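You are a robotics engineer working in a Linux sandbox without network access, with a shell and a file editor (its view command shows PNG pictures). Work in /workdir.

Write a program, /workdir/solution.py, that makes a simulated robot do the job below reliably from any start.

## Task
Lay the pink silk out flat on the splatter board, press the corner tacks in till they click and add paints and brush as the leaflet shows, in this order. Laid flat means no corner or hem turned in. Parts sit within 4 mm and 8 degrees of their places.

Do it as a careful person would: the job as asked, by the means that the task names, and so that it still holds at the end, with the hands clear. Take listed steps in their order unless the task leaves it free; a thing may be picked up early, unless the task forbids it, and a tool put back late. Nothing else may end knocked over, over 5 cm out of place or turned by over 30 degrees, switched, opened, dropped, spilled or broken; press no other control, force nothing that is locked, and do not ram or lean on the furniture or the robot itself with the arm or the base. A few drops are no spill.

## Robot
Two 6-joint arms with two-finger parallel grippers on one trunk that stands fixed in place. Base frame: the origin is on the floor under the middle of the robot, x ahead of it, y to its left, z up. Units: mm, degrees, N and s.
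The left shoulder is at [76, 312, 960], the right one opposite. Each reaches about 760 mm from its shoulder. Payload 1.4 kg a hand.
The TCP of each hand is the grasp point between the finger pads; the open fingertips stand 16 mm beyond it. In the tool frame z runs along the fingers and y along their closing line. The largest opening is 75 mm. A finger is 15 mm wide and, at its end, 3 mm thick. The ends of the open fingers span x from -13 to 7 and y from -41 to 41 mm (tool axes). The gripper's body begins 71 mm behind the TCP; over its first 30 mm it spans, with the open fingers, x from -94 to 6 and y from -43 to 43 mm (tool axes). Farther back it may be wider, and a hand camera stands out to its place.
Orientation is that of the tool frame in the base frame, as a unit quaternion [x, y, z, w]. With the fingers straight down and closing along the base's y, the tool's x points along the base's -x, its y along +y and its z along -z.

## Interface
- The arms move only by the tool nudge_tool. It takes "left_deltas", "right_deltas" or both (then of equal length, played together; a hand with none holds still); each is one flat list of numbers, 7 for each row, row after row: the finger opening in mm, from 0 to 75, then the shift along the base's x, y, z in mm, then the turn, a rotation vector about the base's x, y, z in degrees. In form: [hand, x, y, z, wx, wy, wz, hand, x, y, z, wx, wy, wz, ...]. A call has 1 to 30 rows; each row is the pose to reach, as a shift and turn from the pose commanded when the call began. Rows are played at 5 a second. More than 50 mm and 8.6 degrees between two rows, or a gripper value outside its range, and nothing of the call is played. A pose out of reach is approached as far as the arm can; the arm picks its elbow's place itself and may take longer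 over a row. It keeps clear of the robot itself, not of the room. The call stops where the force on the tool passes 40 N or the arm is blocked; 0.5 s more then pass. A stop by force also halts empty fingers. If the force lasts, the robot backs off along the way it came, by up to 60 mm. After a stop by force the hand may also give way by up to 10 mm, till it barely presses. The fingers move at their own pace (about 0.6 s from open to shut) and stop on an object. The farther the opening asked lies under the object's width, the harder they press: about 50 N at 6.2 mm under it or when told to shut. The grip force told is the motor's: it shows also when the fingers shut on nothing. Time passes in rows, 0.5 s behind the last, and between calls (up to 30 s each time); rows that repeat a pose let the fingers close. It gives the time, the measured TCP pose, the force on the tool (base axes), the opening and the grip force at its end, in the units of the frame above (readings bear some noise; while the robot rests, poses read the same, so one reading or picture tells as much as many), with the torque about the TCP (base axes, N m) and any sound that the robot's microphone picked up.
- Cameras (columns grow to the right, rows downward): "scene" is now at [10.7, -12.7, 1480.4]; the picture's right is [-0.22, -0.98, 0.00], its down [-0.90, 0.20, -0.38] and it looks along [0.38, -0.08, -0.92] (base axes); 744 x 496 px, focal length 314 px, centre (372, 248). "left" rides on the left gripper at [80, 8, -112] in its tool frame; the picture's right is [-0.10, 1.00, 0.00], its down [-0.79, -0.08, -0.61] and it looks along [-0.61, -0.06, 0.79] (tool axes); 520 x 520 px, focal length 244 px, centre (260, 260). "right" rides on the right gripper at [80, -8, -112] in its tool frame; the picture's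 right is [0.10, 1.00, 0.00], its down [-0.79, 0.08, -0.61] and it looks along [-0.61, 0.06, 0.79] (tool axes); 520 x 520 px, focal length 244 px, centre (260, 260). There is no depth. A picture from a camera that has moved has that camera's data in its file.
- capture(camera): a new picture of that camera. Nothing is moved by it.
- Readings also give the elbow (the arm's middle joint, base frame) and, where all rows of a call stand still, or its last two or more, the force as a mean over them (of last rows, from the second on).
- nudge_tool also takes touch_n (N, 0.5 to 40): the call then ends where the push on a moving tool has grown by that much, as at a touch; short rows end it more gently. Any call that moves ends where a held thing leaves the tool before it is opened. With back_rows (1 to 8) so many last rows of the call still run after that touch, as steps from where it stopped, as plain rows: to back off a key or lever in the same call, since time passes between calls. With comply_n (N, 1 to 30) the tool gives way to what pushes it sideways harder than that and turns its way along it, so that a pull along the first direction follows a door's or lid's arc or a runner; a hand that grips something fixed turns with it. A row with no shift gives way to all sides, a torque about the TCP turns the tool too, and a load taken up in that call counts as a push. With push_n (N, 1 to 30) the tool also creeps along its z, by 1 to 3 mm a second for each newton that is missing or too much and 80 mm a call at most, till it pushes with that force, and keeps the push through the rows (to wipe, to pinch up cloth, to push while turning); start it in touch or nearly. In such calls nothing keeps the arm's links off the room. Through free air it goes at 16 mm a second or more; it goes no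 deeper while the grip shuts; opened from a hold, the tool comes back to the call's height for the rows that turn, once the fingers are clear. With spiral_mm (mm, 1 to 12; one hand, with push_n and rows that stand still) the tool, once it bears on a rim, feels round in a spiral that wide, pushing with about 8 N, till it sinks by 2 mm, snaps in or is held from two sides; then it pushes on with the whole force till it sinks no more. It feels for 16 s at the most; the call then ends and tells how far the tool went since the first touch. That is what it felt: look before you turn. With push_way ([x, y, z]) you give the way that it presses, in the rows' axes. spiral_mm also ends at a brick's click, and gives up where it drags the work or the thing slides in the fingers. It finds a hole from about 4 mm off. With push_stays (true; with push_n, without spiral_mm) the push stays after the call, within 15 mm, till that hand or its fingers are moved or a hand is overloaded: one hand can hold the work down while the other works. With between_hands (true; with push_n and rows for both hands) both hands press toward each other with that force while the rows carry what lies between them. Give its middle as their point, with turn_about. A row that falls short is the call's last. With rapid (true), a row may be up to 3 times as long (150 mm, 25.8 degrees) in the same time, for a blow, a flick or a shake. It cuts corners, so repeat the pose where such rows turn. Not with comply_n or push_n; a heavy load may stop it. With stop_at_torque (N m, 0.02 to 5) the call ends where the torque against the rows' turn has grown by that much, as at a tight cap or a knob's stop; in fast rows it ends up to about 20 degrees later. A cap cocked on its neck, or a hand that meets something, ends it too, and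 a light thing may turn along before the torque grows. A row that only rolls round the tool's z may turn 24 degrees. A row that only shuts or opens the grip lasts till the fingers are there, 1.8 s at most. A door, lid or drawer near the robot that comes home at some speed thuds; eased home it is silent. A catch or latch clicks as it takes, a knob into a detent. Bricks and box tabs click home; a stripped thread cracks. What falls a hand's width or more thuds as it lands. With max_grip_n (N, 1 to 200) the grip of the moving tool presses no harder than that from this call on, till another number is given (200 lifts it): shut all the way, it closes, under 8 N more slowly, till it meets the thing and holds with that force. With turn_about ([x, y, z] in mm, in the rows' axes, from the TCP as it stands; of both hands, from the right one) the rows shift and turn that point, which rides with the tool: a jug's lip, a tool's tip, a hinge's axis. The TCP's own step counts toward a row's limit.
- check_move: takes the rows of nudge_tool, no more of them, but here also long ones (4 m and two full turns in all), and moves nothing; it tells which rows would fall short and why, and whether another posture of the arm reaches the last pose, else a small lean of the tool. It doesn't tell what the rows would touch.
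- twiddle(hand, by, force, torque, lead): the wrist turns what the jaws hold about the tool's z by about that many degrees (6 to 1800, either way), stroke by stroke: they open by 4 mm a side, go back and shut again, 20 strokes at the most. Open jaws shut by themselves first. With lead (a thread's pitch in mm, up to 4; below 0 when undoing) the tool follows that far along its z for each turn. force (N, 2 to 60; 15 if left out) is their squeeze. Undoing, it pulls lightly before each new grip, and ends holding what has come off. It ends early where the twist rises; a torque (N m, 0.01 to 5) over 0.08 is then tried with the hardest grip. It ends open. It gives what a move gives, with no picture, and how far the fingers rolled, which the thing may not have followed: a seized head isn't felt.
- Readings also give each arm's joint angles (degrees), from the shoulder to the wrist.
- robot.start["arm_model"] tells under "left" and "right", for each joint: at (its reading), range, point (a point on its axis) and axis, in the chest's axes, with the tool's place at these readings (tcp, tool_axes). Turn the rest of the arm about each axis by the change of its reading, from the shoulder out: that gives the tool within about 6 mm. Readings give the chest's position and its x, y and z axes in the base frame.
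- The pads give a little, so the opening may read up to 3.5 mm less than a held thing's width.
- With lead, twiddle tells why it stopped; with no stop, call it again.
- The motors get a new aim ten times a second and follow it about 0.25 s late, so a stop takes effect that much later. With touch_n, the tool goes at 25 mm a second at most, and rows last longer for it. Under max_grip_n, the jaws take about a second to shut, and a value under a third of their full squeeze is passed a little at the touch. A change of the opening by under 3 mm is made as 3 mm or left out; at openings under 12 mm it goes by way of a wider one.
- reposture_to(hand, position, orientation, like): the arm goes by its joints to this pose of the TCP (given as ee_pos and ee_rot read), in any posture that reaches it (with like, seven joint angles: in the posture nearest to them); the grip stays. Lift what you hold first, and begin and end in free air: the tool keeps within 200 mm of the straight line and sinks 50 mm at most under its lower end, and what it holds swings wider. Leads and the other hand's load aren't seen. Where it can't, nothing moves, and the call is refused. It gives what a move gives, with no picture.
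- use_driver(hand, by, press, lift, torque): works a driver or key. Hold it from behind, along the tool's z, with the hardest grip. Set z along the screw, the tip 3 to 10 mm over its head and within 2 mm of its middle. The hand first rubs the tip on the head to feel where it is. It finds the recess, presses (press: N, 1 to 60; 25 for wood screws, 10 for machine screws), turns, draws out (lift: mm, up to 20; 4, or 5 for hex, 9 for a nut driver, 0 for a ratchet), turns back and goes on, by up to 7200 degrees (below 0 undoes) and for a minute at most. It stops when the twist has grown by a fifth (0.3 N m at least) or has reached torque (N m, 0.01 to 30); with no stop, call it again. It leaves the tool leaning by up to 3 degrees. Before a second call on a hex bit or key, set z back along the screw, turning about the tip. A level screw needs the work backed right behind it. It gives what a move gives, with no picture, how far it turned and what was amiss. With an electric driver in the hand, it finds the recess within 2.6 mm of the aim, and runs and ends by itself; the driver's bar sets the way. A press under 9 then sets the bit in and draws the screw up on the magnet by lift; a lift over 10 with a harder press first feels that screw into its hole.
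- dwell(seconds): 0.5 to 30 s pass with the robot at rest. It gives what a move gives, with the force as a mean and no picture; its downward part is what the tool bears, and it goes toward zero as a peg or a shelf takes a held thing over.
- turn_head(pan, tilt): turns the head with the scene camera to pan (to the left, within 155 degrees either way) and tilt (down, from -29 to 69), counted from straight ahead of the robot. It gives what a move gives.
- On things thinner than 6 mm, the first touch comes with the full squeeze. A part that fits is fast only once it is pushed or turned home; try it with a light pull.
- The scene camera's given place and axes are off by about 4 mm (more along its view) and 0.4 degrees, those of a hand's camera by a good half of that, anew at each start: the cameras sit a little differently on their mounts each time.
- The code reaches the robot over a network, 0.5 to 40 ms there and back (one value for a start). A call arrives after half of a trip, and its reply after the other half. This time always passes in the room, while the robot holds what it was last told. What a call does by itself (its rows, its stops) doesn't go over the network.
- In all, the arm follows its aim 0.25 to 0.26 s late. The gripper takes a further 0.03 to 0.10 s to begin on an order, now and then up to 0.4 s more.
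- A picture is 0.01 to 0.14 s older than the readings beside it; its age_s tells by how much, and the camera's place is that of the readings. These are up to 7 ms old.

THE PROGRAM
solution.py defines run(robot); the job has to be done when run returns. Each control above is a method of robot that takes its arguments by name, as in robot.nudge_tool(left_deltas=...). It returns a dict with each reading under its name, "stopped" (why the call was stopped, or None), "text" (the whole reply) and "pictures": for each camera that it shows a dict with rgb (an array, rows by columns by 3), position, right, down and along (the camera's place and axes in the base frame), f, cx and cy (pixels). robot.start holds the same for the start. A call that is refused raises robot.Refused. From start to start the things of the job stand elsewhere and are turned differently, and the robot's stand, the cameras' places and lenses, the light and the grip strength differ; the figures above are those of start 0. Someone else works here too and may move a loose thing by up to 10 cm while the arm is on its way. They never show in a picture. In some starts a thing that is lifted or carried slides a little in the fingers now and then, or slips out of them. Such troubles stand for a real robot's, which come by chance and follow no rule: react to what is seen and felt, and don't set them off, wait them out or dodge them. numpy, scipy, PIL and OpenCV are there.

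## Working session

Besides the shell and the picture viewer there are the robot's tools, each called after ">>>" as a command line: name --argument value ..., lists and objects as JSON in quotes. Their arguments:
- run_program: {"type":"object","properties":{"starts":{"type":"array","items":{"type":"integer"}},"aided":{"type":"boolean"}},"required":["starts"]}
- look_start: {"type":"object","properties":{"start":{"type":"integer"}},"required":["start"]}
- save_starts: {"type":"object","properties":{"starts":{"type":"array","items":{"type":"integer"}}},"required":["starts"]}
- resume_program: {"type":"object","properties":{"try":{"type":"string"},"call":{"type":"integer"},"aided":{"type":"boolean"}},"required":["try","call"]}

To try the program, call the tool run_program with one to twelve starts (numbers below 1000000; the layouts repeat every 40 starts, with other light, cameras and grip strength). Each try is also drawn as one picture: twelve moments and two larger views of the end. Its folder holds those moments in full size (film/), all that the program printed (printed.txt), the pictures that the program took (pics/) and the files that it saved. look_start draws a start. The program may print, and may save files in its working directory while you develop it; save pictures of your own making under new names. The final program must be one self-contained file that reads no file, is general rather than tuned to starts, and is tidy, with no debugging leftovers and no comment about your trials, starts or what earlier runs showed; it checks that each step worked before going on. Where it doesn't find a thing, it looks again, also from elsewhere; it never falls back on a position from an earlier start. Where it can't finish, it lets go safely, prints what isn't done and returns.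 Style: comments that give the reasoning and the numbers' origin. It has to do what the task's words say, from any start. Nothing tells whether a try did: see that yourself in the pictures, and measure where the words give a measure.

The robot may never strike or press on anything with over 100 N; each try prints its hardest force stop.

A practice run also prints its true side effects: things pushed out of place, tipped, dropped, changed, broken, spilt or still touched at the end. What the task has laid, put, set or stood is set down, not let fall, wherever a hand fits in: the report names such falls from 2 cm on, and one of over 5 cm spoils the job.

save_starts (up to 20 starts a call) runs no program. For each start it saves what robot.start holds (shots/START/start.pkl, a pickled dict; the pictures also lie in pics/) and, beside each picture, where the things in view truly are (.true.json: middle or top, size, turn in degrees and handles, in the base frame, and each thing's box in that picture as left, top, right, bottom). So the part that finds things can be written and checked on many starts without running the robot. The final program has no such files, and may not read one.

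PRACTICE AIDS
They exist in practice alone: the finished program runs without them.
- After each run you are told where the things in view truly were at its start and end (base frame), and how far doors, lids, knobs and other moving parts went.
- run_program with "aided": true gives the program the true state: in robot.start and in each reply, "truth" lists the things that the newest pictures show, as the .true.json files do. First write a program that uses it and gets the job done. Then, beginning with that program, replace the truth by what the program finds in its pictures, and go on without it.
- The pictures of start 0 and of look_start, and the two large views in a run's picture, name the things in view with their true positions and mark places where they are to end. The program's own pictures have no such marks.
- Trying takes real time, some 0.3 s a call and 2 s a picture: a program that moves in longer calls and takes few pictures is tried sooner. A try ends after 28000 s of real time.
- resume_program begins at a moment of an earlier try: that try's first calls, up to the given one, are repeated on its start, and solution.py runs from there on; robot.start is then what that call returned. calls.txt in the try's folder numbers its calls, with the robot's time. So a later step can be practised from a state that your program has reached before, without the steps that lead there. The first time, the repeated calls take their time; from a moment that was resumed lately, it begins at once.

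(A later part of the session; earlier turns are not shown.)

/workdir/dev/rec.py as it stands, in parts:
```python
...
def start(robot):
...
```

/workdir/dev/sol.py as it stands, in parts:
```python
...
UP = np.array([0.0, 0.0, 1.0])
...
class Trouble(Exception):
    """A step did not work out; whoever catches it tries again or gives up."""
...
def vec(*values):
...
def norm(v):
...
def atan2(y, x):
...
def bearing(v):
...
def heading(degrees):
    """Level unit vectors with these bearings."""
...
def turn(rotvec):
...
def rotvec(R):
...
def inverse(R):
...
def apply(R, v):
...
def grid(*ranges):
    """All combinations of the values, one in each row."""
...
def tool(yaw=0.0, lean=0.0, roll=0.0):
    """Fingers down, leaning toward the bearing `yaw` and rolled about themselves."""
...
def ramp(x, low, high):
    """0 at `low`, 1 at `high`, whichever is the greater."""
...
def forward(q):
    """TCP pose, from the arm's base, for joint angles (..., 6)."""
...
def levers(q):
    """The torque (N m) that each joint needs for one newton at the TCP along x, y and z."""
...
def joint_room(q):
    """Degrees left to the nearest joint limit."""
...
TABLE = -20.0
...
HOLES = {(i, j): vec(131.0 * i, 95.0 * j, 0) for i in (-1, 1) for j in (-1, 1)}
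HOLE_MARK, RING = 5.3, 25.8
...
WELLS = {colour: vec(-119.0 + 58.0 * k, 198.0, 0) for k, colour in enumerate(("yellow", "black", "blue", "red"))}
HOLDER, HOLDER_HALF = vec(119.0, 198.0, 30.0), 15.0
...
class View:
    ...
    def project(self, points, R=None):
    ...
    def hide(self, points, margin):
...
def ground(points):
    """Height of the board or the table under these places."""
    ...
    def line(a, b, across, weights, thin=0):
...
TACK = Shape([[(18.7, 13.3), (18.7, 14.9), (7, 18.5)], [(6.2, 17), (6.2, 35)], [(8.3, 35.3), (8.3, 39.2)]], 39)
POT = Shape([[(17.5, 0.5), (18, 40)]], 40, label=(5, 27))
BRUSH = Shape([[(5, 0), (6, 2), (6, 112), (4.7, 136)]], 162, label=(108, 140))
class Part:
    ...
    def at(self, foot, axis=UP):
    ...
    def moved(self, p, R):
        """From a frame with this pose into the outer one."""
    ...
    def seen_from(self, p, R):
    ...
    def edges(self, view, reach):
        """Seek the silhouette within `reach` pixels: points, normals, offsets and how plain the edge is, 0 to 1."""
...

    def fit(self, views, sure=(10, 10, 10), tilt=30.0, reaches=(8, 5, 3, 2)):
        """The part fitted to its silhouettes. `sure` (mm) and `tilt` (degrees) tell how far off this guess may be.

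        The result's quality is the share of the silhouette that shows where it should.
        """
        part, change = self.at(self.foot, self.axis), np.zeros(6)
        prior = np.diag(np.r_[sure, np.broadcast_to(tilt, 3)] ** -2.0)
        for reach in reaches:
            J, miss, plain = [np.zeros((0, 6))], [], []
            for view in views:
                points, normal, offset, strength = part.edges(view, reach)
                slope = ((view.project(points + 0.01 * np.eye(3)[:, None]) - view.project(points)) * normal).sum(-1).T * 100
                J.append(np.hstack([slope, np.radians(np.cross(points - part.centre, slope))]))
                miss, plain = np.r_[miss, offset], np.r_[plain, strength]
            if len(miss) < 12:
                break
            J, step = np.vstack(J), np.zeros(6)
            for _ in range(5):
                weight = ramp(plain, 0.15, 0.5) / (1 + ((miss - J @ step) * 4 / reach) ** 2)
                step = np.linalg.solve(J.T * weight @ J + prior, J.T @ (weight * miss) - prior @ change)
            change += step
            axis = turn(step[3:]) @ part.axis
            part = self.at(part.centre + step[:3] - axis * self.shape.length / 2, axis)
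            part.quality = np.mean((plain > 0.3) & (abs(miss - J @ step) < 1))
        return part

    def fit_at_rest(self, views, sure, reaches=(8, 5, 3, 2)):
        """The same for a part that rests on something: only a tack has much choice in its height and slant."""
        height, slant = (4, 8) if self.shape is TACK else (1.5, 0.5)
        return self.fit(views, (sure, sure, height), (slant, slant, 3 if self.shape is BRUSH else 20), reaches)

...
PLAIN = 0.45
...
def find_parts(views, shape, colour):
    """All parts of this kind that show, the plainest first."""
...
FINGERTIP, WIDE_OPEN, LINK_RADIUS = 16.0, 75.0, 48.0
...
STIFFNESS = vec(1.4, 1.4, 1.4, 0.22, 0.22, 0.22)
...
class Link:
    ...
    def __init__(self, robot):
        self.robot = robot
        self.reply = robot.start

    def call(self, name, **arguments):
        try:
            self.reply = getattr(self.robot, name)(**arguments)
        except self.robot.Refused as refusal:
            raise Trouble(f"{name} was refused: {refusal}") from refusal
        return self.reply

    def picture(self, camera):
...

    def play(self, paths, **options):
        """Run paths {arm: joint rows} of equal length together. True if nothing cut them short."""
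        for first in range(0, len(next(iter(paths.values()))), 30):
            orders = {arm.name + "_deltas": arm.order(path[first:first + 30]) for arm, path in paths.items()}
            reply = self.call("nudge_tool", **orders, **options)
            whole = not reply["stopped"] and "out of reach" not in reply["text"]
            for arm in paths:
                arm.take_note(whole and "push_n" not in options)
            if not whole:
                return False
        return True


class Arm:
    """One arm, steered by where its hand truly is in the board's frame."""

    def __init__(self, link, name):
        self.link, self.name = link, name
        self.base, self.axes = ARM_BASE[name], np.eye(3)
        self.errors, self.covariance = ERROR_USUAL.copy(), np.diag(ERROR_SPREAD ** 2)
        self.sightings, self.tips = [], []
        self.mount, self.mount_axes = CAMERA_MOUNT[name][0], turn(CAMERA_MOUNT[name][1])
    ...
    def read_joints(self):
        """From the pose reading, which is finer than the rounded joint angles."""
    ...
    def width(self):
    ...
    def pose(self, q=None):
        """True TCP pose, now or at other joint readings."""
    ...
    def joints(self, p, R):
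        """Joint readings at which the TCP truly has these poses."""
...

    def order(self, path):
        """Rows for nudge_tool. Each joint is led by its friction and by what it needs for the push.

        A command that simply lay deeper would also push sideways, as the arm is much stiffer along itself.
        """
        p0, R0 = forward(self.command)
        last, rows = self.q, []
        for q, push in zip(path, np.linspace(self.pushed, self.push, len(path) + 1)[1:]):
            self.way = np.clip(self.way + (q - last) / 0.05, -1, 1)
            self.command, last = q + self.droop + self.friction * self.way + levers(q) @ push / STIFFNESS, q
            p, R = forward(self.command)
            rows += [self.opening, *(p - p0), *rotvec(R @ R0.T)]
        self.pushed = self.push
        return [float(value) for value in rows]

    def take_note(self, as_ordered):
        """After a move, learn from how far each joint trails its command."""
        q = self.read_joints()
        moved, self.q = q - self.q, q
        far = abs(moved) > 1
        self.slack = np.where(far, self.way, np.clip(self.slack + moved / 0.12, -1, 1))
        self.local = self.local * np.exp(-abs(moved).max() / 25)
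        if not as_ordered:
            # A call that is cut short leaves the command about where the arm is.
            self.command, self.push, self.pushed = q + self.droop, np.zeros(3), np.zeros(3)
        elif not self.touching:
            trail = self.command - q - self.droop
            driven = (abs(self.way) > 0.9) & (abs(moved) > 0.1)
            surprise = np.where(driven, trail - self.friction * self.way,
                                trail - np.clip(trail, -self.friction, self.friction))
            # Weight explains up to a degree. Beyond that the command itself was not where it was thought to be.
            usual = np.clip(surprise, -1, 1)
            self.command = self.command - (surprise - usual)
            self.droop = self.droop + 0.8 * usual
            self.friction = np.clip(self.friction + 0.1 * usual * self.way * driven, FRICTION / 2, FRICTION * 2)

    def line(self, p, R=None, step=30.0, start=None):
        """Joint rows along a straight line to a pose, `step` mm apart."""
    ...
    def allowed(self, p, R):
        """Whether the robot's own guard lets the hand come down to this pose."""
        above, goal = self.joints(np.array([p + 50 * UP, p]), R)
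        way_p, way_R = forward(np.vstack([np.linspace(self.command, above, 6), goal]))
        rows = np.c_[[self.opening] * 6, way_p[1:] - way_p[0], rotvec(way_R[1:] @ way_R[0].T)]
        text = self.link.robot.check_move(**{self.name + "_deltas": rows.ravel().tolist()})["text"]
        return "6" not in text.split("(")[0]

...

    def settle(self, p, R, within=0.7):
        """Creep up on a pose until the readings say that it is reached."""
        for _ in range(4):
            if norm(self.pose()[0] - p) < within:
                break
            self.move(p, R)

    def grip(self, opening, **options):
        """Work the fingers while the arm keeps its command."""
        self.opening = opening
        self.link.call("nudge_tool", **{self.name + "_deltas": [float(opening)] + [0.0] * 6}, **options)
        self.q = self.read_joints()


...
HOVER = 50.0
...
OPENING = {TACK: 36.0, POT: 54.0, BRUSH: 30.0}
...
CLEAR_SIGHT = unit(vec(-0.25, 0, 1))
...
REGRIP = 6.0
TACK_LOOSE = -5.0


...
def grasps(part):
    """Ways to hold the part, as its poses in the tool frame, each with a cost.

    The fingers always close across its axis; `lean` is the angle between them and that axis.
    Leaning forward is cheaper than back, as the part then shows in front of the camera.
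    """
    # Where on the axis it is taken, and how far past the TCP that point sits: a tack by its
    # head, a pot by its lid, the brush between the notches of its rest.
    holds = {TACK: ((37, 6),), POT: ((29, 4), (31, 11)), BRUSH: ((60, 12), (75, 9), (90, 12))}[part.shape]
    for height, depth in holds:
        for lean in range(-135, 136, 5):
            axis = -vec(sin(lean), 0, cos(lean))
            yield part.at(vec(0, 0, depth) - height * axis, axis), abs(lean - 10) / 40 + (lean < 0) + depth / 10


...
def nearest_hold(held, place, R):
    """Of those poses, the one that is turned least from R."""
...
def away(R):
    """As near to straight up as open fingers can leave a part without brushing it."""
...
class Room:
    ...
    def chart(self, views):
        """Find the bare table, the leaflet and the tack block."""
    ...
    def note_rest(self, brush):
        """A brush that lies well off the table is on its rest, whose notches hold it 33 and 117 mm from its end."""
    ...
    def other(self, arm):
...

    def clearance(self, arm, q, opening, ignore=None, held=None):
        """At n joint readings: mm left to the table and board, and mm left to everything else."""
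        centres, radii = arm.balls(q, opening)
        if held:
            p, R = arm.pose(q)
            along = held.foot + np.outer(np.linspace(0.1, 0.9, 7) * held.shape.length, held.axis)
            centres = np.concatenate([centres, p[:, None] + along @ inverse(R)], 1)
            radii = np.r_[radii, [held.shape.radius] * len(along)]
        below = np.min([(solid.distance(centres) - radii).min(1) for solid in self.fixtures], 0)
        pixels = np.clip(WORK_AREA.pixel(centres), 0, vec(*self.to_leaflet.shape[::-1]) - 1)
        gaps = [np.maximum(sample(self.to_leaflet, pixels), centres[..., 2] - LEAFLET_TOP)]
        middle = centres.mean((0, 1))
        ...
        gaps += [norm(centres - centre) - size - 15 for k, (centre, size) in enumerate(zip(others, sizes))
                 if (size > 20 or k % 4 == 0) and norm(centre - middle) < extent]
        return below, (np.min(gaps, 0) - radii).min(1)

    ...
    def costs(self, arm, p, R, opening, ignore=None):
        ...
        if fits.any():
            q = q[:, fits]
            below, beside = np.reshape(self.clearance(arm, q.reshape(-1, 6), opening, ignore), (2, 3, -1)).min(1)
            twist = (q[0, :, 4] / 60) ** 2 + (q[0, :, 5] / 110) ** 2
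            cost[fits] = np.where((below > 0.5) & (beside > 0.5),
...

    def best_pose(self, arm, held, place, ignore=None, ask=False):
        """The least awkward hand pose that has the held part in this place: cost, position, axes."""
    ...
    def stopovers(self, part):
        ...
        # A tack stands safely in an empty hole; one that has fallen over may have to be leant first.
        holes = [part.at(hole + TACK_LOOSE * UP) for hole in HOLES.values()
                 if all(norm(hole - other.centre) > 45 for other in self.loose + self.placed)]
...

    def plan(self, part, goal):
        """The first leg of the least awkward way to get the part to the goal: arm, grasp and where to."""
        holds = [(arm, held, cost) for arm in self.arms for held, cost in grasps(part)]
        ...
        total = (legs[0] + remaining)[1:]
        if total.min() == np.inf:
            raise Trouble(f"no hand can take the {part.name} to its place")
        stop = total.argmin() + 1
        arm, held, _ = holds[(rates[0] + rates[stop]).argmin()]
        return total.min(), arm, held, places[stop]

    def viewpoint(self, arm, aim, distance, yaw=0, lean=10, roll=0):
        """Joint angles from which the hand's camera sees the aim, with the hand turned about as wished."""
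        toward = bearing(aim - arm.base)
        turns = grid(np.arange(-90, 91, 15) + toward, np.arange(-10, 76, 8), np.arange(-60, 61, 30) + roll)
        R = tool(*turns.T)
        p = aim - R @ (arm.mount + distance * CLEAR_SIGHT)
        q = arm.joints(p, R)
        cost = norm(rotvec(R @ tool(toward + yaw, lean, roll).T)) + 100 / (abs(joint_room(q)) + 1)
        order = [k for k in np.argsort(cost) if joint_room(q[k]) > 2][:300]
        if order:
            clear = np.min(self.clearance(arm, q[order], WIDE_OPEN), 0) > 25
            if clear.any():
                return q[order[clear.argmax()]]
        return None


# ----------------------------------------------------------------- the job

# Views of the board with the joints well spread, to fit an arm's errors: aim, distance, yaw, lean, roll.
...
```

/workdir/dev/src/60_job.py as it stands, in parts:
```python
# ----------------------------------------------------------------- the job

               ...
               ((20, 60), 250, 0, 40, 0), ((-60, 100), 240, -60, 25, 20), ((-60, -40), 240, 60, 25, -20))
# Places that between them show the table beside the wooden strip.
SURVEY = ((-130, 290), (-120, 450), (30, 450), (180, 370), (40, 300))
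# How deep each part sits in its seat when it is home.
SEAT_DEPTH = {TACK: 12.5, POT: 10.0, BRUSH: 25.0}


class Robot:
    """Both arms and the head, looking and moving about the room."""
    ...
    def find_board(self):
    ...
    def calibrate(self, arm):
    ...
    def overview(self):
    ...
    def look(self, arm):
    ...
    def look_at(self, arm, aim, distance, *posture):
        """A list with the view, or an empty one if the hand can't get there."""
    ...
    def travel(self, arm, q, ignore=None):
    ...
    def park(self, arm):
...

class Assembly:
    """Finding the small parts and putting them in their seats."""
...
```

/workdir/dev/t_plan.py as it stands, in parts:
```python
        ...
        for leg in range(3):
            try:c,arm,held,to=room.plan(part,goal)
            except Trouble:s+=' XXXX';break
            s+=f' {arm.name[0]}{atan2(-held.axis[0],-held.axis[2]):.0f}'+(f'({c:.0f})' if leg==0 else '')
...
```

View /workdir/v/a.png

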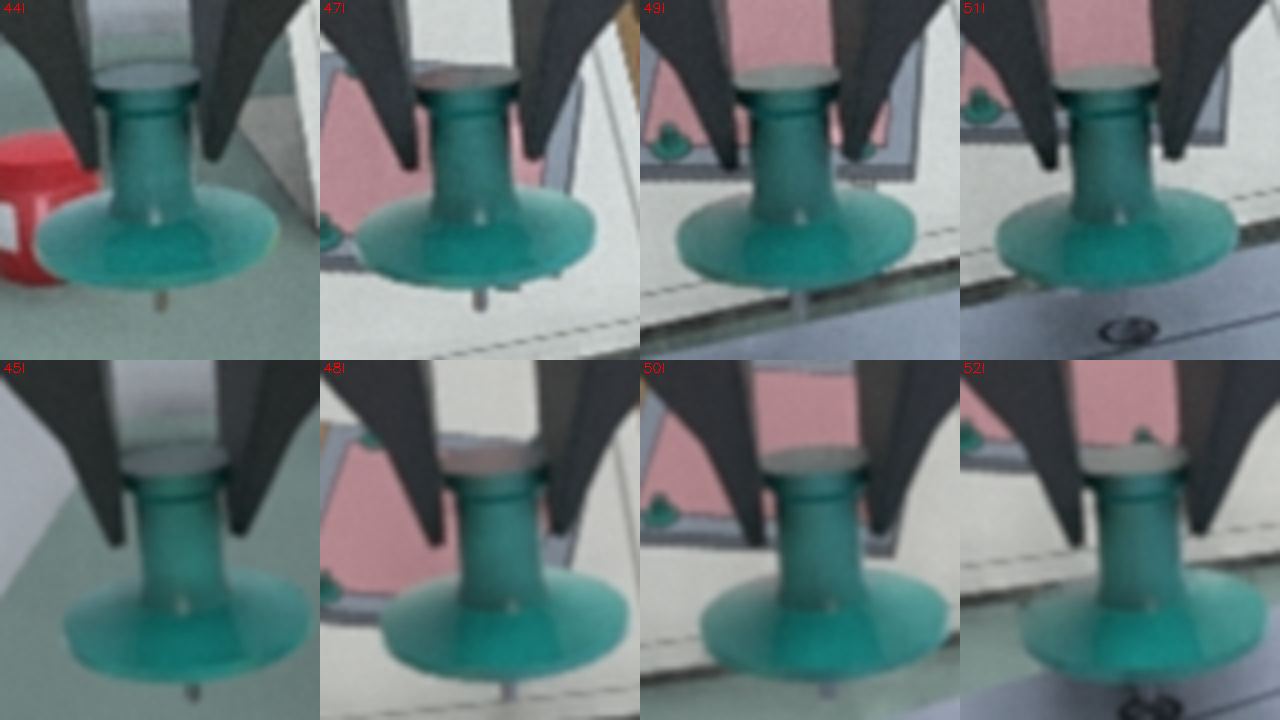

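```bash
cd /workdir; python3 - <<'E'
p='dev/src/30_parts.py';s=open(p).read()
a=s.index('    def fit(self');b=s.index('    def fit_at_rest')
s=s[:a]+'''    def fit(self, views, sure, tilt, reaches=(8, 5, 3, 2)):
        """The part fitted to its silhouettes. `sure` (mm) and `tilt` (degrees) tell how far off this guess may be.

        Blur swells or shrinks a silhouette by up to a pixel, so each view has that as a further unknown.
        The result's quality is the share of the silhouette that shows where it should.
        """
        part, change = self.at(self.foot, self.axis), np.zeros(6 + len(views))
        prior = np.diag(np.r_[np.broadcast_to(sure, 3), np.broadcast_to(tilt, 3), [0.5] * len(views)] ** -2.0)
        for reach in reaches:
            J, miss, plain = [], [], []
            for view, swell in zip(views, np.eye(len(views))):
                points, normal, offset, strength = part.edges(view, reach)
                nudged = view.project(points + 0.01 * np.eye(3)[:, None])
                slope = ((nudged - view.project(points)) * normal).sum(-1).T * 100
                J.append(np.hstack([slope, np.radians(np.cross(points - part.centre, slope)),
                                    np.tile(swell, (len(points), 1))]))
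                miss, plain = np.r_[miss, offset], np.r_[plain, strength]
            if len(miss) < 12:
                break
            J, step = np.vstack(J), 0 * change
            for _ in range(5):
                weight = ramp(plain, 0.15, 0.5) / (1 + ((miss - J @ step) * 4 / reach) ** 2)
                step = np.linalg.solve(J.T * weight @ J + prior, J.T @ (weight * miss) - prior @ change)
            change[:6] += step[:6]
            axis = turn(step[3:6]) @ part.axis
            part = self.at(part.centre + step[:3] - axis * self.shape.length / 2, axis)
            part.quality = np.mean((plain > 0.3) & (abs(miss - J @ step) < 1))
        return part

'''+s[b:]
open(p,'w').write(s)

p='dev/src/40_arm.py';s=open(p).read()
a=s.index('    def play(');b=s.index('class Arm')
s=s[:a]+'''    def play(self, paths):
        """Run paths {arm: joint rows} of equal length together. True if nothing cut them short."""
        commands = np.array([arm.commands(path) for arm, path in paths.items()])
        # nudge_tool takes rows of up to 50 mm and 8.6 degrees; longer ones are split.
        p, R = forward(commands)
        turned = norm(rotvec((R[:, 1:] @ inverse(R[:, :-1])).reshape(-1, 3, 3))).reshape(len(paths), -1)
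        splits = np.maximum(norm(np.diff(p, axis=1)) / 48, turned / 8.2).max(0).astype(int) + 1
        rows = np.concatenate([np.linspace(commands[:, k], commands[:, k + 1], count + 1)[1:]
                               for k, count in enumerate(splits)])
        for batch in np.array_split(rows, (len(rows) + 29) // 30):
            orders = {arm.name + "_deltas": arm.deltas(batch[:, k]) for k, arm in enumerate(paths)}
            reply = self.call("nudge_tool", **orders)
            whole = not reply["stopped"] and "out of reach" not in reply["text"]
            for arm, command in zip(paths, batch[-1]):
                arm.command, arm.pushed = command, arm.push
                arm.take_note(whole)
            if not whole:
                return False
        return True


'''+s[b:]
a=s.index('    def order(');b=s.index('    def take_note')
s=s[:a]+'''    def commands(self, path):
        """The present command and one for each row. Each joint is led by its friction and its share of the push.

        A command that simply lay deeper would also push sideways, as the arm is much stiffer along itself.
        """
        last, rows = self.q, [self.command]
        for q, push in zip(path, np.linspace(self.pushed, self.push, len(path) + 1)[1:]):
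            self.way, last = np.clip(self.way + (q - last) / 0.05, -1, 1), q
            rows.append(q + self.droop + self.friction * self.way + levers(q) @ push / STIFFNESS)
        return rows

    def deltas(self, commands):
        """Joint commands as the rows that nudge_tool and check_move take."""
        p, R = forward(np.vstack([self.command, commands]))
        return np.c_[[self.opening] * len(commands), p[1:] - p[0], rotvec(R[1:] @ R[0].T)].ravel().tolist()

'''+s[b:]
a=s.index('        way_p, way_R');b=s.index('    def settle')
s=s[:a]+'''        rows = self.deltas(np.vstack([np.linspace(self.command, above, 6)[1:], goal]))
        text = self.link.robot.check_move(**{self.name + "_deltas": rows})["text"]
        return "6" not in text.split("(")[0]  # the rows that fall short are listed before the reason

    def follow(self, path):
        if joint_room(path).min() < min(0.0, joint_room(self.q)) - 3:
            raise Trouble(f"out of the {self.name} arm's reach")
        return self.link.play({self: path})

    def move(self, p, R=None, step=30.0):
        if not self.follow(self.line(p, R, step)):
            raise Trouble(f"the {self.name} arm was stopped")

'''+s[b:]
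s=s.replace('''        self.link.call("nudge_tool", **{self.name + "_deltas": [float(opening)] + [0.0] * 6}, **options)
        self.q = self.read_joints()
''','''        if self.link.call("nudge_tool", **{self.name + "_deltas": [float(opening)] + [0.0] * 6})["stopped"]:
            self.take_note(False)
        self.q = self.read_joints()
''').replace("def grip(self, opening, **options)","def grip(self, opening)")
s=s.replace('''        self.reply = robot.start
''','''        self.reply = robot.start
        self.clicks = 0
''').replace('''from refusal
        return self.reply''','''from refusal
        self.clicks += any(sound in self.reply["text"].partition("heard")[2] for sound in ("snap", "click"))
        return self.reply''')
open(p,'w').write(s)

p='dev/src/50_room.py';s=open(p).read()
s=s.replace("TACK_LOOSE = -5.0\n",'''# How far each part sinks into its seat before it bears on it. A tack then goes 1 mm more as it clicks.
SEAT_DEPTH = {TACK: 10.5, POT: 10.0, BRUSH: 25.0}
''').replace("hole + TACK_LOOSE * UP","hole - SEAT_DEPTH[TACK] * UP")
s=s.replace("def clearance(self, arm, q, opening, ignore=None, held=None):","def clearance(self, arm, q, opening, ignore=None, held=None, alone=False):")
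s=s.replace('''and mm left to everything else."""''','''and mm left to everything else.

        With `alone`, the other arm is left out, as it will make way.
        """''')
s=s.replace("if (size > 20 or k % 4 == 0) and norm(centre - middle) < extent]","if not alone and (size > 20 or k % 4 == 0) and norm(centre - middle) < extent]")
s=s.replace('''            below, beside = np.reshape(self.clearance(arm, q.reshape(-1, 6), opening, ignore), (2, 3, -1)).min(1)
''','''            gaps = self.clearance(arm, q.reshape(-1, 6), opening, ignore, alone=True)
            below, beside = np.reshape(gaps, (2, 3, -1)).min(1)
''')
s=s.replace('''    holds = {TACK: ((37, 6),), POT: ((29, 4), (31, 11)), BRUSH: ((60, 12), (75, 9), (90, 12))}[part.shape]
    for height, depth in holds:
        for lean in range(-135, 136, 5):
''','''    holds = {TACK: ((37, 6),), POT: ((29, 4), (31, 11)), BRUSH: ((60, 12), (75, 9), (90, 12))}[part.shape]
    # Beyond these leans a tack's disc would meet the fingers, and the brush's end the palm.
    leans = {TACK: range(-35, 100, 5), POT: range(-135, 136, 5), BRUSH: [*range(-135, -40, 5), *range(45, 136, 5)]}
    for height, depth in holds:
        for lean in leans[part.shape]:
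''')
a=s.index('    def viewpoint')
s=s[:a]+'''    def viewpoint(self, arm, aim, distance, yaw=0, lean=10, roll=0):
        """Joint angles from which the hand's camera sees the aim, about as far off and turned as wished."""
        toward = bearing(aim - arm.base)
        choices = grid(np.arange(-90, 91, 15) + toward, np.arange(-10, 76, 8), np.arange(-60, 61, 30) + roll,
                       (0, 80, 160))
        R, farther = tool(*choices.T[:3]), choices[:, 3]
        q = arm.joints(aim - apply(R, arm.mount + np.outer(distance + farther, CLEAR_SIGHT)), R)
        cost = norm(rotvec(R @ tool(toward + yaw, lean, roll).T)) + 100 / (abs(joint_room(q)) + 1) + farther / 6
        q = q[np.argsort(cost)]
        q = q[joint_room(q) > 2][:500]
        if len(q):
            clear = np.min(self.clearance(arm, q, WIDE_OPEN), 0) > 25
            if clear.any():
                return q[clear.argmax()]
        return None


'''
open(p,'w').write(s)

p='dev/src/60_job.py';s=open(p).read()
a=s.index('class Assembly')
head=s[:a]
head=head.replace('''# Places that between them show the table beside the wooden strip.
SURVEY = ((-130, 290), (-120, 450), (30, 450), (180, 370), (40, 300))
# How deep each part sits in its seat when it is home.
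SEAT_DEPTH = {TACK: 12.5, POT: 10.0, BRUSH: 25.0}
''','').replace("----------------------------------------------------------------- the job","--------------------------------------------------------------- the robot")
open('dev/src/55_robot.py','w').write(head)
import os;os.remove(p)
open('dev/src/70_assembly.py','w').write('''# ------------------------------------------------- tacks, paints and brush

# Places that between them show the table beside the wooden strip, and others for the rest of the work area.
SURVEY = ((-130, 290), (-120, 450), (30, 450), (180, 370), (40, 300))
WIDER_SURVEY = ((-100, 140), (80, 120), (0, -120))
# Width of the tack's head, the pot's lid and the brush's handle.
GRIP_WIDTH = {TACK: 16.6, POT: 36.0, BRUSH: 12.0}
# Newtons on a tack, step by step, so that it gets no more than it needs; push fits take up to about 25.
PRESSES = (8, 12, 15, 18, 21, 24, 27, 30)


class Assembly:
    """Finding the small parts and putting them in their seats."""

    def __init__(self, robot):
        self.robot, self.room = robot, robot.room
        self.surveys = 0

    def survey(self, wider=False):
        """Look over the table, each time from other sides, and note all loose parts."""
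        robot, room = self.robot, self.room
        twist = (0, 30, -30)[self.surveys % 3]
        self.surveys += 1
        for arm in robot.arms:
            robot.park(arm)
        views = [robot.overview()]
        for aim in WIDER_SURVEY * wider:
            views += robot.look_at(robot.right, vec(*aim, 0), 280, twist, 10, twist)
        robot.park(robot.right)
        for aim in SURVEY:
            views += robot.look_at(robot.left, vec(*aim, TABLE), 260, twist, 5, twist)
        room.chart(views)
        kinds = [(TACK, "teal"), (BRUSH, "white")] + [(POT, colour) for colour in WELLS]
        found = [part for shape, colour in kinds for part in find_parts(views, shape, colour)]
        room.loose = [part for part in found if all(norm(part.centre - done.centre) > 25 for done in room.placed)]
        for part in room.loose:
            log("found", part)
            if part.shape is BRUSH:
                room.note_rest(part)

    def check_grip(self, arm):
        # The pads give, so the opening reads up to 3.5 mm under the part's width.
        if not -5.5 < arm.width - GRIP_WIDTH[arm.held.shape] < 4:
            raise Trouble(f"the {arm.held.name} is not properly in the fingers")

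    def pick(self, arm, part, held):
        robot, room = self.robot, self.room
        robot.park(room.other(arm))
        p, R = self.pose_for(arm, held, part)
        arm.opening = OPENING[part.shape]
        robot.travel(arm, arm.joints(p + HOVER * away(R), R))
        # Two looks on the way down: the part may have been moved, and the last millimetre counts.
        for height, within in ((HOVER, 3), (22, 1)):
            arm.settle(p + height * away(R), R, within)
            seen = part.fit([robot.look(arm)], (8, 8, 1), 2)
            log("before pick", seen, seen.foot - part.foot)
            if seen.quality < PLAIN:
                raise Trouble(f"the {part.name} is no longer where it was")
            part.foot, part.axis = seen.foot, seen.axis
            p, R = nearest_hold(held, part, R)
        room.loose.remove(part)
        arm.move(p, R, step=8)
        arm.settle(p, R, 1)
        arm.grip(0)
        log("gripped", arm.width, arm.pose()[0] - p, part)
        arm.held = part.seen_from(*arm.pose())
        self.check_grip(arm)
        arm.move(p + 25 * UP, R, step=8)
        arm.move(p + HOVER * away(R), R)
        self.check_grip(arm)

    def pose_for(self, arm, held, place):
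        cost, p, R = self.room.best_pose(arm, held, place, ignore=place, ask=True)
        if cost == np.inf:
            raise Trouble(f"the {arm.name} hand has no room to handle the {held.name}")
        return p, R

    def sight_held(self, arm, goal, watcher):
        """Measure how the part sits in the fingers. Its own hand's camera can't tell depth; the watcher's can."""
        self.check_grip(arm)
        views = [self.robot.look(hand) for hand in (arm, watcher) if hand]
        if goal.shape is POT:
            for view in views:
                # The ring has the pot's colour and would pass for its outline.
                view.hide(WELLS[goal.colour] + RING * heading(np.arange(0, 360, 15)), 1)
        guess = arm.held.moved(*arm.pose())
        fits = [guess.fit(views, 1.5, 2, (4, 3, 2)), guess.fit(views, 8, 15, (14, 10, 6, 3, 2))]
        # It counts as having slid only if that explains the pictures much better.
        seen = fits[int(fits[1].quality > fits[0].quality + 0.12)]
        log("held", *fits, arm.width)
        if seen.quality > PLAIN:
            arm.held = seen.seen_from(*arm.pose())

    def lower(self, arm, goal, depth):
        """Let the part down through the last `depth` mm. False if it is held up on the way."""
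        p, R = nearest_hold(arm.held, goal, arm.pose()[1])
        arm.touching = True
        # The arm gives about 1 mm to the newton, so stages of 6 mm press on a rim only lightly.
        for height in np.linspace(depth, 0, int(depth / 6) + 2)[1:]:
            arm.move(p + height * UP, R, step=3)
            if arm.pose()[0][2] - p[2] > height + 6:
                return False
        arm.push = -3 * UP
        arm.move(p - UP, R, step=1)
        log("down", arm.pose()[0] - p, arm.force, arm.held.moved(*arm.pose()))
        return arm.pose()[0][2] - p[2] < 3.5

    def ease(self, arm):
        """Take the push off without moving the part."""
        p, R = arm.pose()
        # The readings sink by 0.15 mm for each newton while the hand stays where it is.
        rows, arm.push = np.tile(arm.joints(p - 0.15 * arm.push, R), (2 + int(norm(arm.push) / 4), 1)), 0 * UP
        arm.follow(rows)

    def place(self, arm, goal):
        """Carry the held part to a seat or a stopover and set it down there, still holding it."""
        robot, room = self.robot, self.room
        mouth = HOLDER[2] if norm((goal.foot - HOLDER)[:2]) < 5 else ground(goal.foot)
        depth = max(mouth - goal.foot[2], 0)
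        above = goal.at(goal.foot + depth * UP, goal.axis)
        p, R = nearest_hold(arm.held, above, self.pose_for(arm, arm.held, goal)[1])
        robot.travel(arm, arm.joints(p + (HOVER - depth) * UP, R))
        self.check_grip(arm)
        watcher = room.other(arm)
        if not robot.look_at(watcher, above.foot + 25 * UP, 240, 0, 45):
            watcher = None
        self.sight_held(arm, goal, watcher)
        for _ in range(4):
            p, R = nearest_hold(arm.held, above, R)
            arm.move(p + 12 * UP, R, step=10)
            arm.touching = False
            self.sight_held(arm, goal, watcher)
            p, R = nearest_hold(arm.held, above, R)
            arm.move(p + 5 * UP, R, step=4)
            arm.settle(p + 2 * UP, R)
            if self.lower(arm, goal, depth):
                return
            arm.push = 0 * UP
        arm.move(p + 12 * UP, R, step=10)
        raise Trouble(f"the {goal.name} does not go into its seat")

    def press_home(self, arm):
        """Press the held tack, harder and harder, until it clicks."""
        (x, y, _), R = arm.pose()
        clicks = arm.link.clicks
        for force in PRESSES:
            arm.push = -force * UP
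            whole = arm.follow(np.tile(arm.joints(vec(x, y, arm.pose()[0][2] - 1), R), (3, 1)))
            if arm.link.clicks > clicks or not whole:
                break
        log("pressed", force, arm.force, arm.link.clicks > clicks, arm.held.moved(*arm.pose()))
        return arm.link.clicks > clicks

    def release(self, arm):
        self.ease(arm)
        p, R = arm.pose()
        arm.grip(OPENING[arm.held.shape])
        # The fingers slip off a standing brush sideways, and off anything else upward.
        out = -R[:, 2] if arm.held.shape is BRUSH else away(R)
        arm.held = None
        arm.move(p + 25 * out, R, step=10)
        arm.touching = False
        arm.move(p + HOVER * out, R)

    def bring(self, shape, colour, seat):
        """One go at getting such a part into this seat, by way of stopovers if need be."""
        room = self.room
        goal = Part(shape, colour, seat - SEAT_DEPTH[shape] * UP)
        parts = [part for part in room.loose if part.name == goal.name]
        if not parts:
            raise Trouble(f"no loose {goal.name} is to be seen")
        for _ in range(4):
            cost, part, arm, held, place = min((room.plan(part, goal) for part in parts), key=lambda plan: plan[0])
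            log("plan", cost, arm.name, atan2(-held.axis[0], -held.axis[2]), part, place.centre, place.axis)
            if cost == np.inf:
                break
            self.pick(arm, part, held)
            self.place(arm, place)
            clicked = place is not goal or shape is not TACK or self.press_home(arm)
            self.release(arm)
            seen = place.fit_at_rest([self.robot.look(arm)], 3, (5, 3, 2))
            log("released", seen)
            if place is goal:
                room.placed.append(goal)
                return
            parts = [seen]
            room.loose += parts
        raise Trouble(f"no hand can take the {goal.name} to its place")


''')
p='dev/src/50_room.py';s=open(p).read()
s=s.replace('''        if total.min() == np.inf:
            raise Trouble(f"no hand can take the {part.name} to its place")
''','').replace("return total.min(), arm, held, places[stop]","return total.min(), part, arm, held, places[stop]").replace("The first leg of the least awkward way to get the part to the goal: arm, grasp and where to.","The least awkward way to get the part to the goal: its cost, and part, arm, grasp and end of its first leg.")
open(p,'w').write(s)
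p='dev/t_plan.py';s=open(p).read()
s=s.replace('''            try:c,arm,held,to=room.plan(part,goal)
            except Trouble:s+=' XXXX';break''','''            c,_,arm,held,to=room.plan(part,goal)
            if c==np.inf:s+=' XXXX';break''')
open(p,'w').write(s)
E
dev/build.sh; cat > solution.py <<'E'
import sys,os,pickle,traceback; sys.path.insert(0,'/workdir/dev')
import rec,sol
from sol import *
def run(robot):
    robot=rec.start(robot);log=sol.log
    try:
        r=Robot(robot);r.find_board();r.calibrate(r.right);r.park(r.right);r.calibrate(r.left);A=Assembly(r);A.survey();room=r.room
        for h in ((1,-1),(-1,-1),(1,1),(-1,1)):A.bring(TACK,'teal',HOLES[h])
        for col in list(WELLS)[::-1]:A.bring(POT,col,WELLS[col])
        A.survey();A.bring(BRUSH,'white',HOLDER)
        for a in r.arms:r.park(a)
        r.overview();log('end',*room.placed)
    except Exception: log(traceback.format_exc()[-900:])
E
```

```text
(no output)
```

>>> run_program --starts '[0,8,20,26]' --aided true

```text
start 0: the program ran to its end; ended at 147 s after 101 calls; force stops 0; side effects: tack is still touched; picture: runs/016_start0/film.png
truly, at the start (base frame, mm): pink silk middle [463.0, -441.0, 757.0], its own corners [[489.0, -379.0, 740.0], [502.0, -508.0, 740.0], [393.0, -540.0, 740.0], [397.0, -328.0, 742.0]], 43% lying open; splatter board top [500.0, -140.0, 760.0], turned -90.0 degrees; red paint pot middle [499.0, 256.0, 760.0], turned 24.0 degrees; blue paint pot middle [633.0, 201.0, 760.0], turned 178.0 degrees; black paint pot middle [697.0, 285.0, 760.0], turned 103.0 degrees; yellow paint pot middle [531.0, 157.0, 760.0], turned -98.0 degrees; white splatter brush middle [566.0, 332.0, 754.0], turned -102.0 degrees; silk tack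 middle [299.0, 144.0, 759.0], turned 63.0 degrees; silk tack middle [399.0, 263.0, 764.0], turned -133.0 degrees; silk tack middle [398.0, 114.0, 757.0], turned 9.0 degrees; silk tack middle [594.0, 128.0, 756.0], turned 37.0 degrees; tack block middle [390.0, 205.0, 749.0], turned -90.0 degrees; brush rest middle [560.0, 334.0, 747.0], turned -102.0 degrees
truly, at the end (base frame, mm): pink silk middle [463.0, -441.0, 757.0], its own corners [[489.0, -379.0, 740.0], [502.0, -508.0, 740.0], [393.0, -540.0, 740.0], [397.0, -328.0, 742.0]], 43% lying open; red paint pot middle [499.0, 256.0, 760.0], turned 24.0 degrees; blue paint pot middle [633.0, 201.0, 760.0], turned 178.0 degrees; black paint pot middle [697.0, 285.0, 760.0], turned 103.0 degrees; yellow paint pot middle [531.0, 157.0, 760.0], turned -98.0 degrees; white splatter brush middle [566.0, 332.0, 754.0], turned -102.0 degrees; silk tack middle [631.0, -235.0, 768.0], turned -7.0 degrees; silk tack middle [371.0, -236.0, 819.0], turned 152.0 degrees; silk tack middle [398.0, 114.0, 757.0], turned 9.0 degrees; silk tack middle [594.0, 128.0, 756.0], turned 37.0 degrees; tack block middle [390.0, 205.0, 749.0], turned -90.0 degrees

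start 8: the program ran to its end; ended at 151 s after 118 calls; force stops 0; side effects: tack is still touched; picture: runs/016_start8/film.png
truly, at the start (base frame, mm): pink silk middle [363.0, -341.0, 757.0], its own corners [[389.0, -279.0, 740.0], [402.0, -409.0, 740.0], [293.0, -441.0, 740.0], [297.0, -228.0, 742.0]], 43% lying open; splatter board top [400.0, -40.0, 760.0], turned -90.0 degrees; red paint pot middle [242.0, 426.0, 760.0], turned -167.0 degrees; blue paint pot middle [504.0, 349.0, 760.0], turned 61.0 degrees; black paint pot middle [430.0, 283.0, 760.0], turned 164.0 degrees; yellow paint pot middle [558.0, 220.0, 760.0], turned -23.0 degrees; white splatter brush middle [403.0, 418.0, 754.0], turned -89.0 degrees; silk tack middle [354.0, 213.0, 757.0], turned -54.0 degrees; silk tack middle [408.0, 357.0, 759.0], turned -134.0 degrees; silk tack middle [227.0, 365.0, 756.0], turned -20.0 degrees; silk tack middle [482.0, 477.0, 759.0], turned -93.0 degrees; tack block middle [290.0, 313.0, 749.0], turned -96.0 degrees; brush rest middle [397.0, 419.0, 747.0], turned -89.0 degrees
truly, at the end (base frame, mm): pink silk middle [363.0, -341.0, 757.0], its own corners [[389.0, -279.0, 740.0], [402.0, -409.0, 740.0], [293.0, -441.0, 740.0], [297.0, -228.0, 742.0]], 43% lying open; red paint pot middle [242.0, 426.0, 760.0], turned -167.0 degrees; blue paint pot middle [504.0, 349.0, 760.0], turned 61.0 degrees; black paint pot middle [430.0, 283.0, 760.0], turned 164.0 degrees; yellow paint pot middle [558.0, 220.0, 760.0], turned -23.0 degrees; white splatter brush middle [403.0, 418.0, 754.0], turned -89.0 degrees; silk tack middle [354.0, 213.0, 757.0], turned -54.0 degrees; silk tack middle [268.0, -134.0, 821.0], turned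 131.0 degrees; silk tack middle [227.0, 365.0, 756.0], turned -20.0 degrees; silk tack middle [531.0, -135.0, 768.0], turned -153.0 degrees

start 20: the program ran to its end; ended at 473 s after 408 calls; force stops 0; side effects: none; picture: runs/016_start20/film.png
truly, at the start (base frame, mm): pink silk middle [463.0, -341.0, 757.0], its own corners [[489.0, -279.0, 740.0], [502.0, -408.0, 740.0], [393.0, -440.0, 740.0], [397.0, -228.0, 742.0]], 43% lying open; splatter board top [500.0, -40.0, 760.0], turned -90.0 degrees; red paint pot middle [698.0, 334.0, 760.0], turned 122.0 degrees; blue paint pot middle [321.0, 208.0, 760.0], turned 152.0 degrees; black paint pot middle [364.0, 406.0, 760.0], turned -75.0 degrees; yellow paint pot middle [587.0, 226.0, 760.0], turned -67.0 degrees; white splatter brush middle [605.0, 438.0, 754.0], turned -93.0 degrees; silk tack middle [542.0, 306.0, 759.0], turned 174.0 degrees; silk tack middle [466.0, 457.0, 759.0], turned -72.0 degrees; silk tack middle [421.0, 213.0, 757.0], turned -75.0 degrees; silk tack middle [494.0, 227.0, 756.0], turned 55.0 degrees; tack block middle [390.0, 305.0, 749.0], turned -90.0 degrees; brush rest middle [599.0, 439.0, 747.0], turned -93.0 degrees
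truly, at the end (base frame, mm): pink silk middle [463.0, -341.0, 757.0], its own corners [[489.0, -279.0, 740.0], [502.0, -408.0, 740.0], [393.0, -440.0, 740.0], [397.0, -228.0, 742.0]], 43% lying open; splatter board top [500.0, -40.0, 760.0], turned -90.0 degrees; red paint pot middle [555.0, 158.0, 769.0], turned 108.0 degrees; blue paint pot middle [496.0, 159.0, 769.0], turned -148.0 degrees; black paint pot middle [438.0, 158.0, 769.0], turned -155.0 degrees; yellow paint pot middle [381.0, 158.0, 769.0], turned -37.0 degrees; white splatter brush middle [605.0, 438.0, 754.0], turned -93.0 degrees; silk tack middle [369.0, -135.0, 768.0], turned 89.0 degrees; silk tack middle [631.0, -135.0, 768.0], turned 172.0 degrees; silk tack middle [369.0, 55.0, 768.0], turned -49.0 degrees; silk tack middle [631.0, 55.0, 768.0], turned -5.0 degrees; tack block middle [390.0, 305.0, 749.0], turned -90.0 degrees; brush rest middle [599.0, 439.0, 747.0], turned -93.0 degrees; splatter board leaflet middle [800.0, 40.0, 873.0], turned -88.0 degrees

start 26: the program ran to its end; ended at 234 s after 205 calls; force stops 0; side effects: none; picture: runs/016_start26/film.png
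truly, at the start (base frame, mm): pink silk middle [313.0, -341.0, 757.0], its own corners [[339.0, -279.0, 740.0], [352.0, -408.0, 740.0], [243.0, -440.0, 740.0], [247.0, -228.0, 742.0]], 43% lying open; splatter board top [350.0, -40.0, 760.0], turned -90.0 degrees; red paint pot middle [189.0, 439.0, 760.0], turned 29.0 degrees; blue paint pot middle [319.0, 478.0, 760.0], turned -10.0 degrees; black paint pot middle [431.0, 237.0, 760.0], turned -10.0 degrees; yellow paint pot middle [396.0, 334.0, 760.0], turned -78.0 degrees; white splatter brush middle [355.0, 411.0, 754.0], turned -105.0 degrees; silk tack middle [364.0, 269.0, 759.0], turned 125.0 degrees; silk tack middle [549.0, 394.0, 759.0], turned 90.0 degrees; silk tack middle [207.0, 269.0, 764.0], turned 91.0 degrees; silk tack middle [502.0, 275.0, 759.0], turned 114.0 degrees; tack block middle [234.0, 298.0, 749.0], turned -89.0 degrees; brush rest middle [350.0, 414.0, 747.0], turned -105.0 degrees; splatter board leaflet middle [676.0, 86.0, 873.0], turned -101.0 degrees
truly, at the end (base frame, mm): pink silk middle [313.0, -341.0, 757.0], its own corners [[339.0, -279.0, 740.0], [352.0, -408.0, 740.0], [243.0, -440.0, 740.0], [247.0, -228.0, 742.0]], 43% lying open; splatter board top [350.0, -40.0, 760.0], turned -90.0 degrees; red paint pot middle [189.0, 439.0, 760.0], turned 29.0 degrees; blue paint pot middle [319.0, 478.0, 760.0], turned -10.0 degrees; black paint pot middle [431.0, 237.0, 760.0], turned -10.0 degrees; white splatter brush middle [355.0, 411.0, 754.0], turned -105.0 degrees; silk tack middle [481.0, 55.0, 768.0], turned 129.0 degrees; silk tack middle [481.0, -135.0, 768.0], turned 56.0 degrees; silk tack middle [207.0, 269.0, 764.0], turned 91.0 degrees; silk tack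 middle [219.0, -135.0, 768.0], turned 44.0 degrees; tack block middle [234.0, 298.0, 749.0], turned -89.0 degrees; brush rest middle [350.0, 414.0, 747.0], turned -105.0 degrees
```

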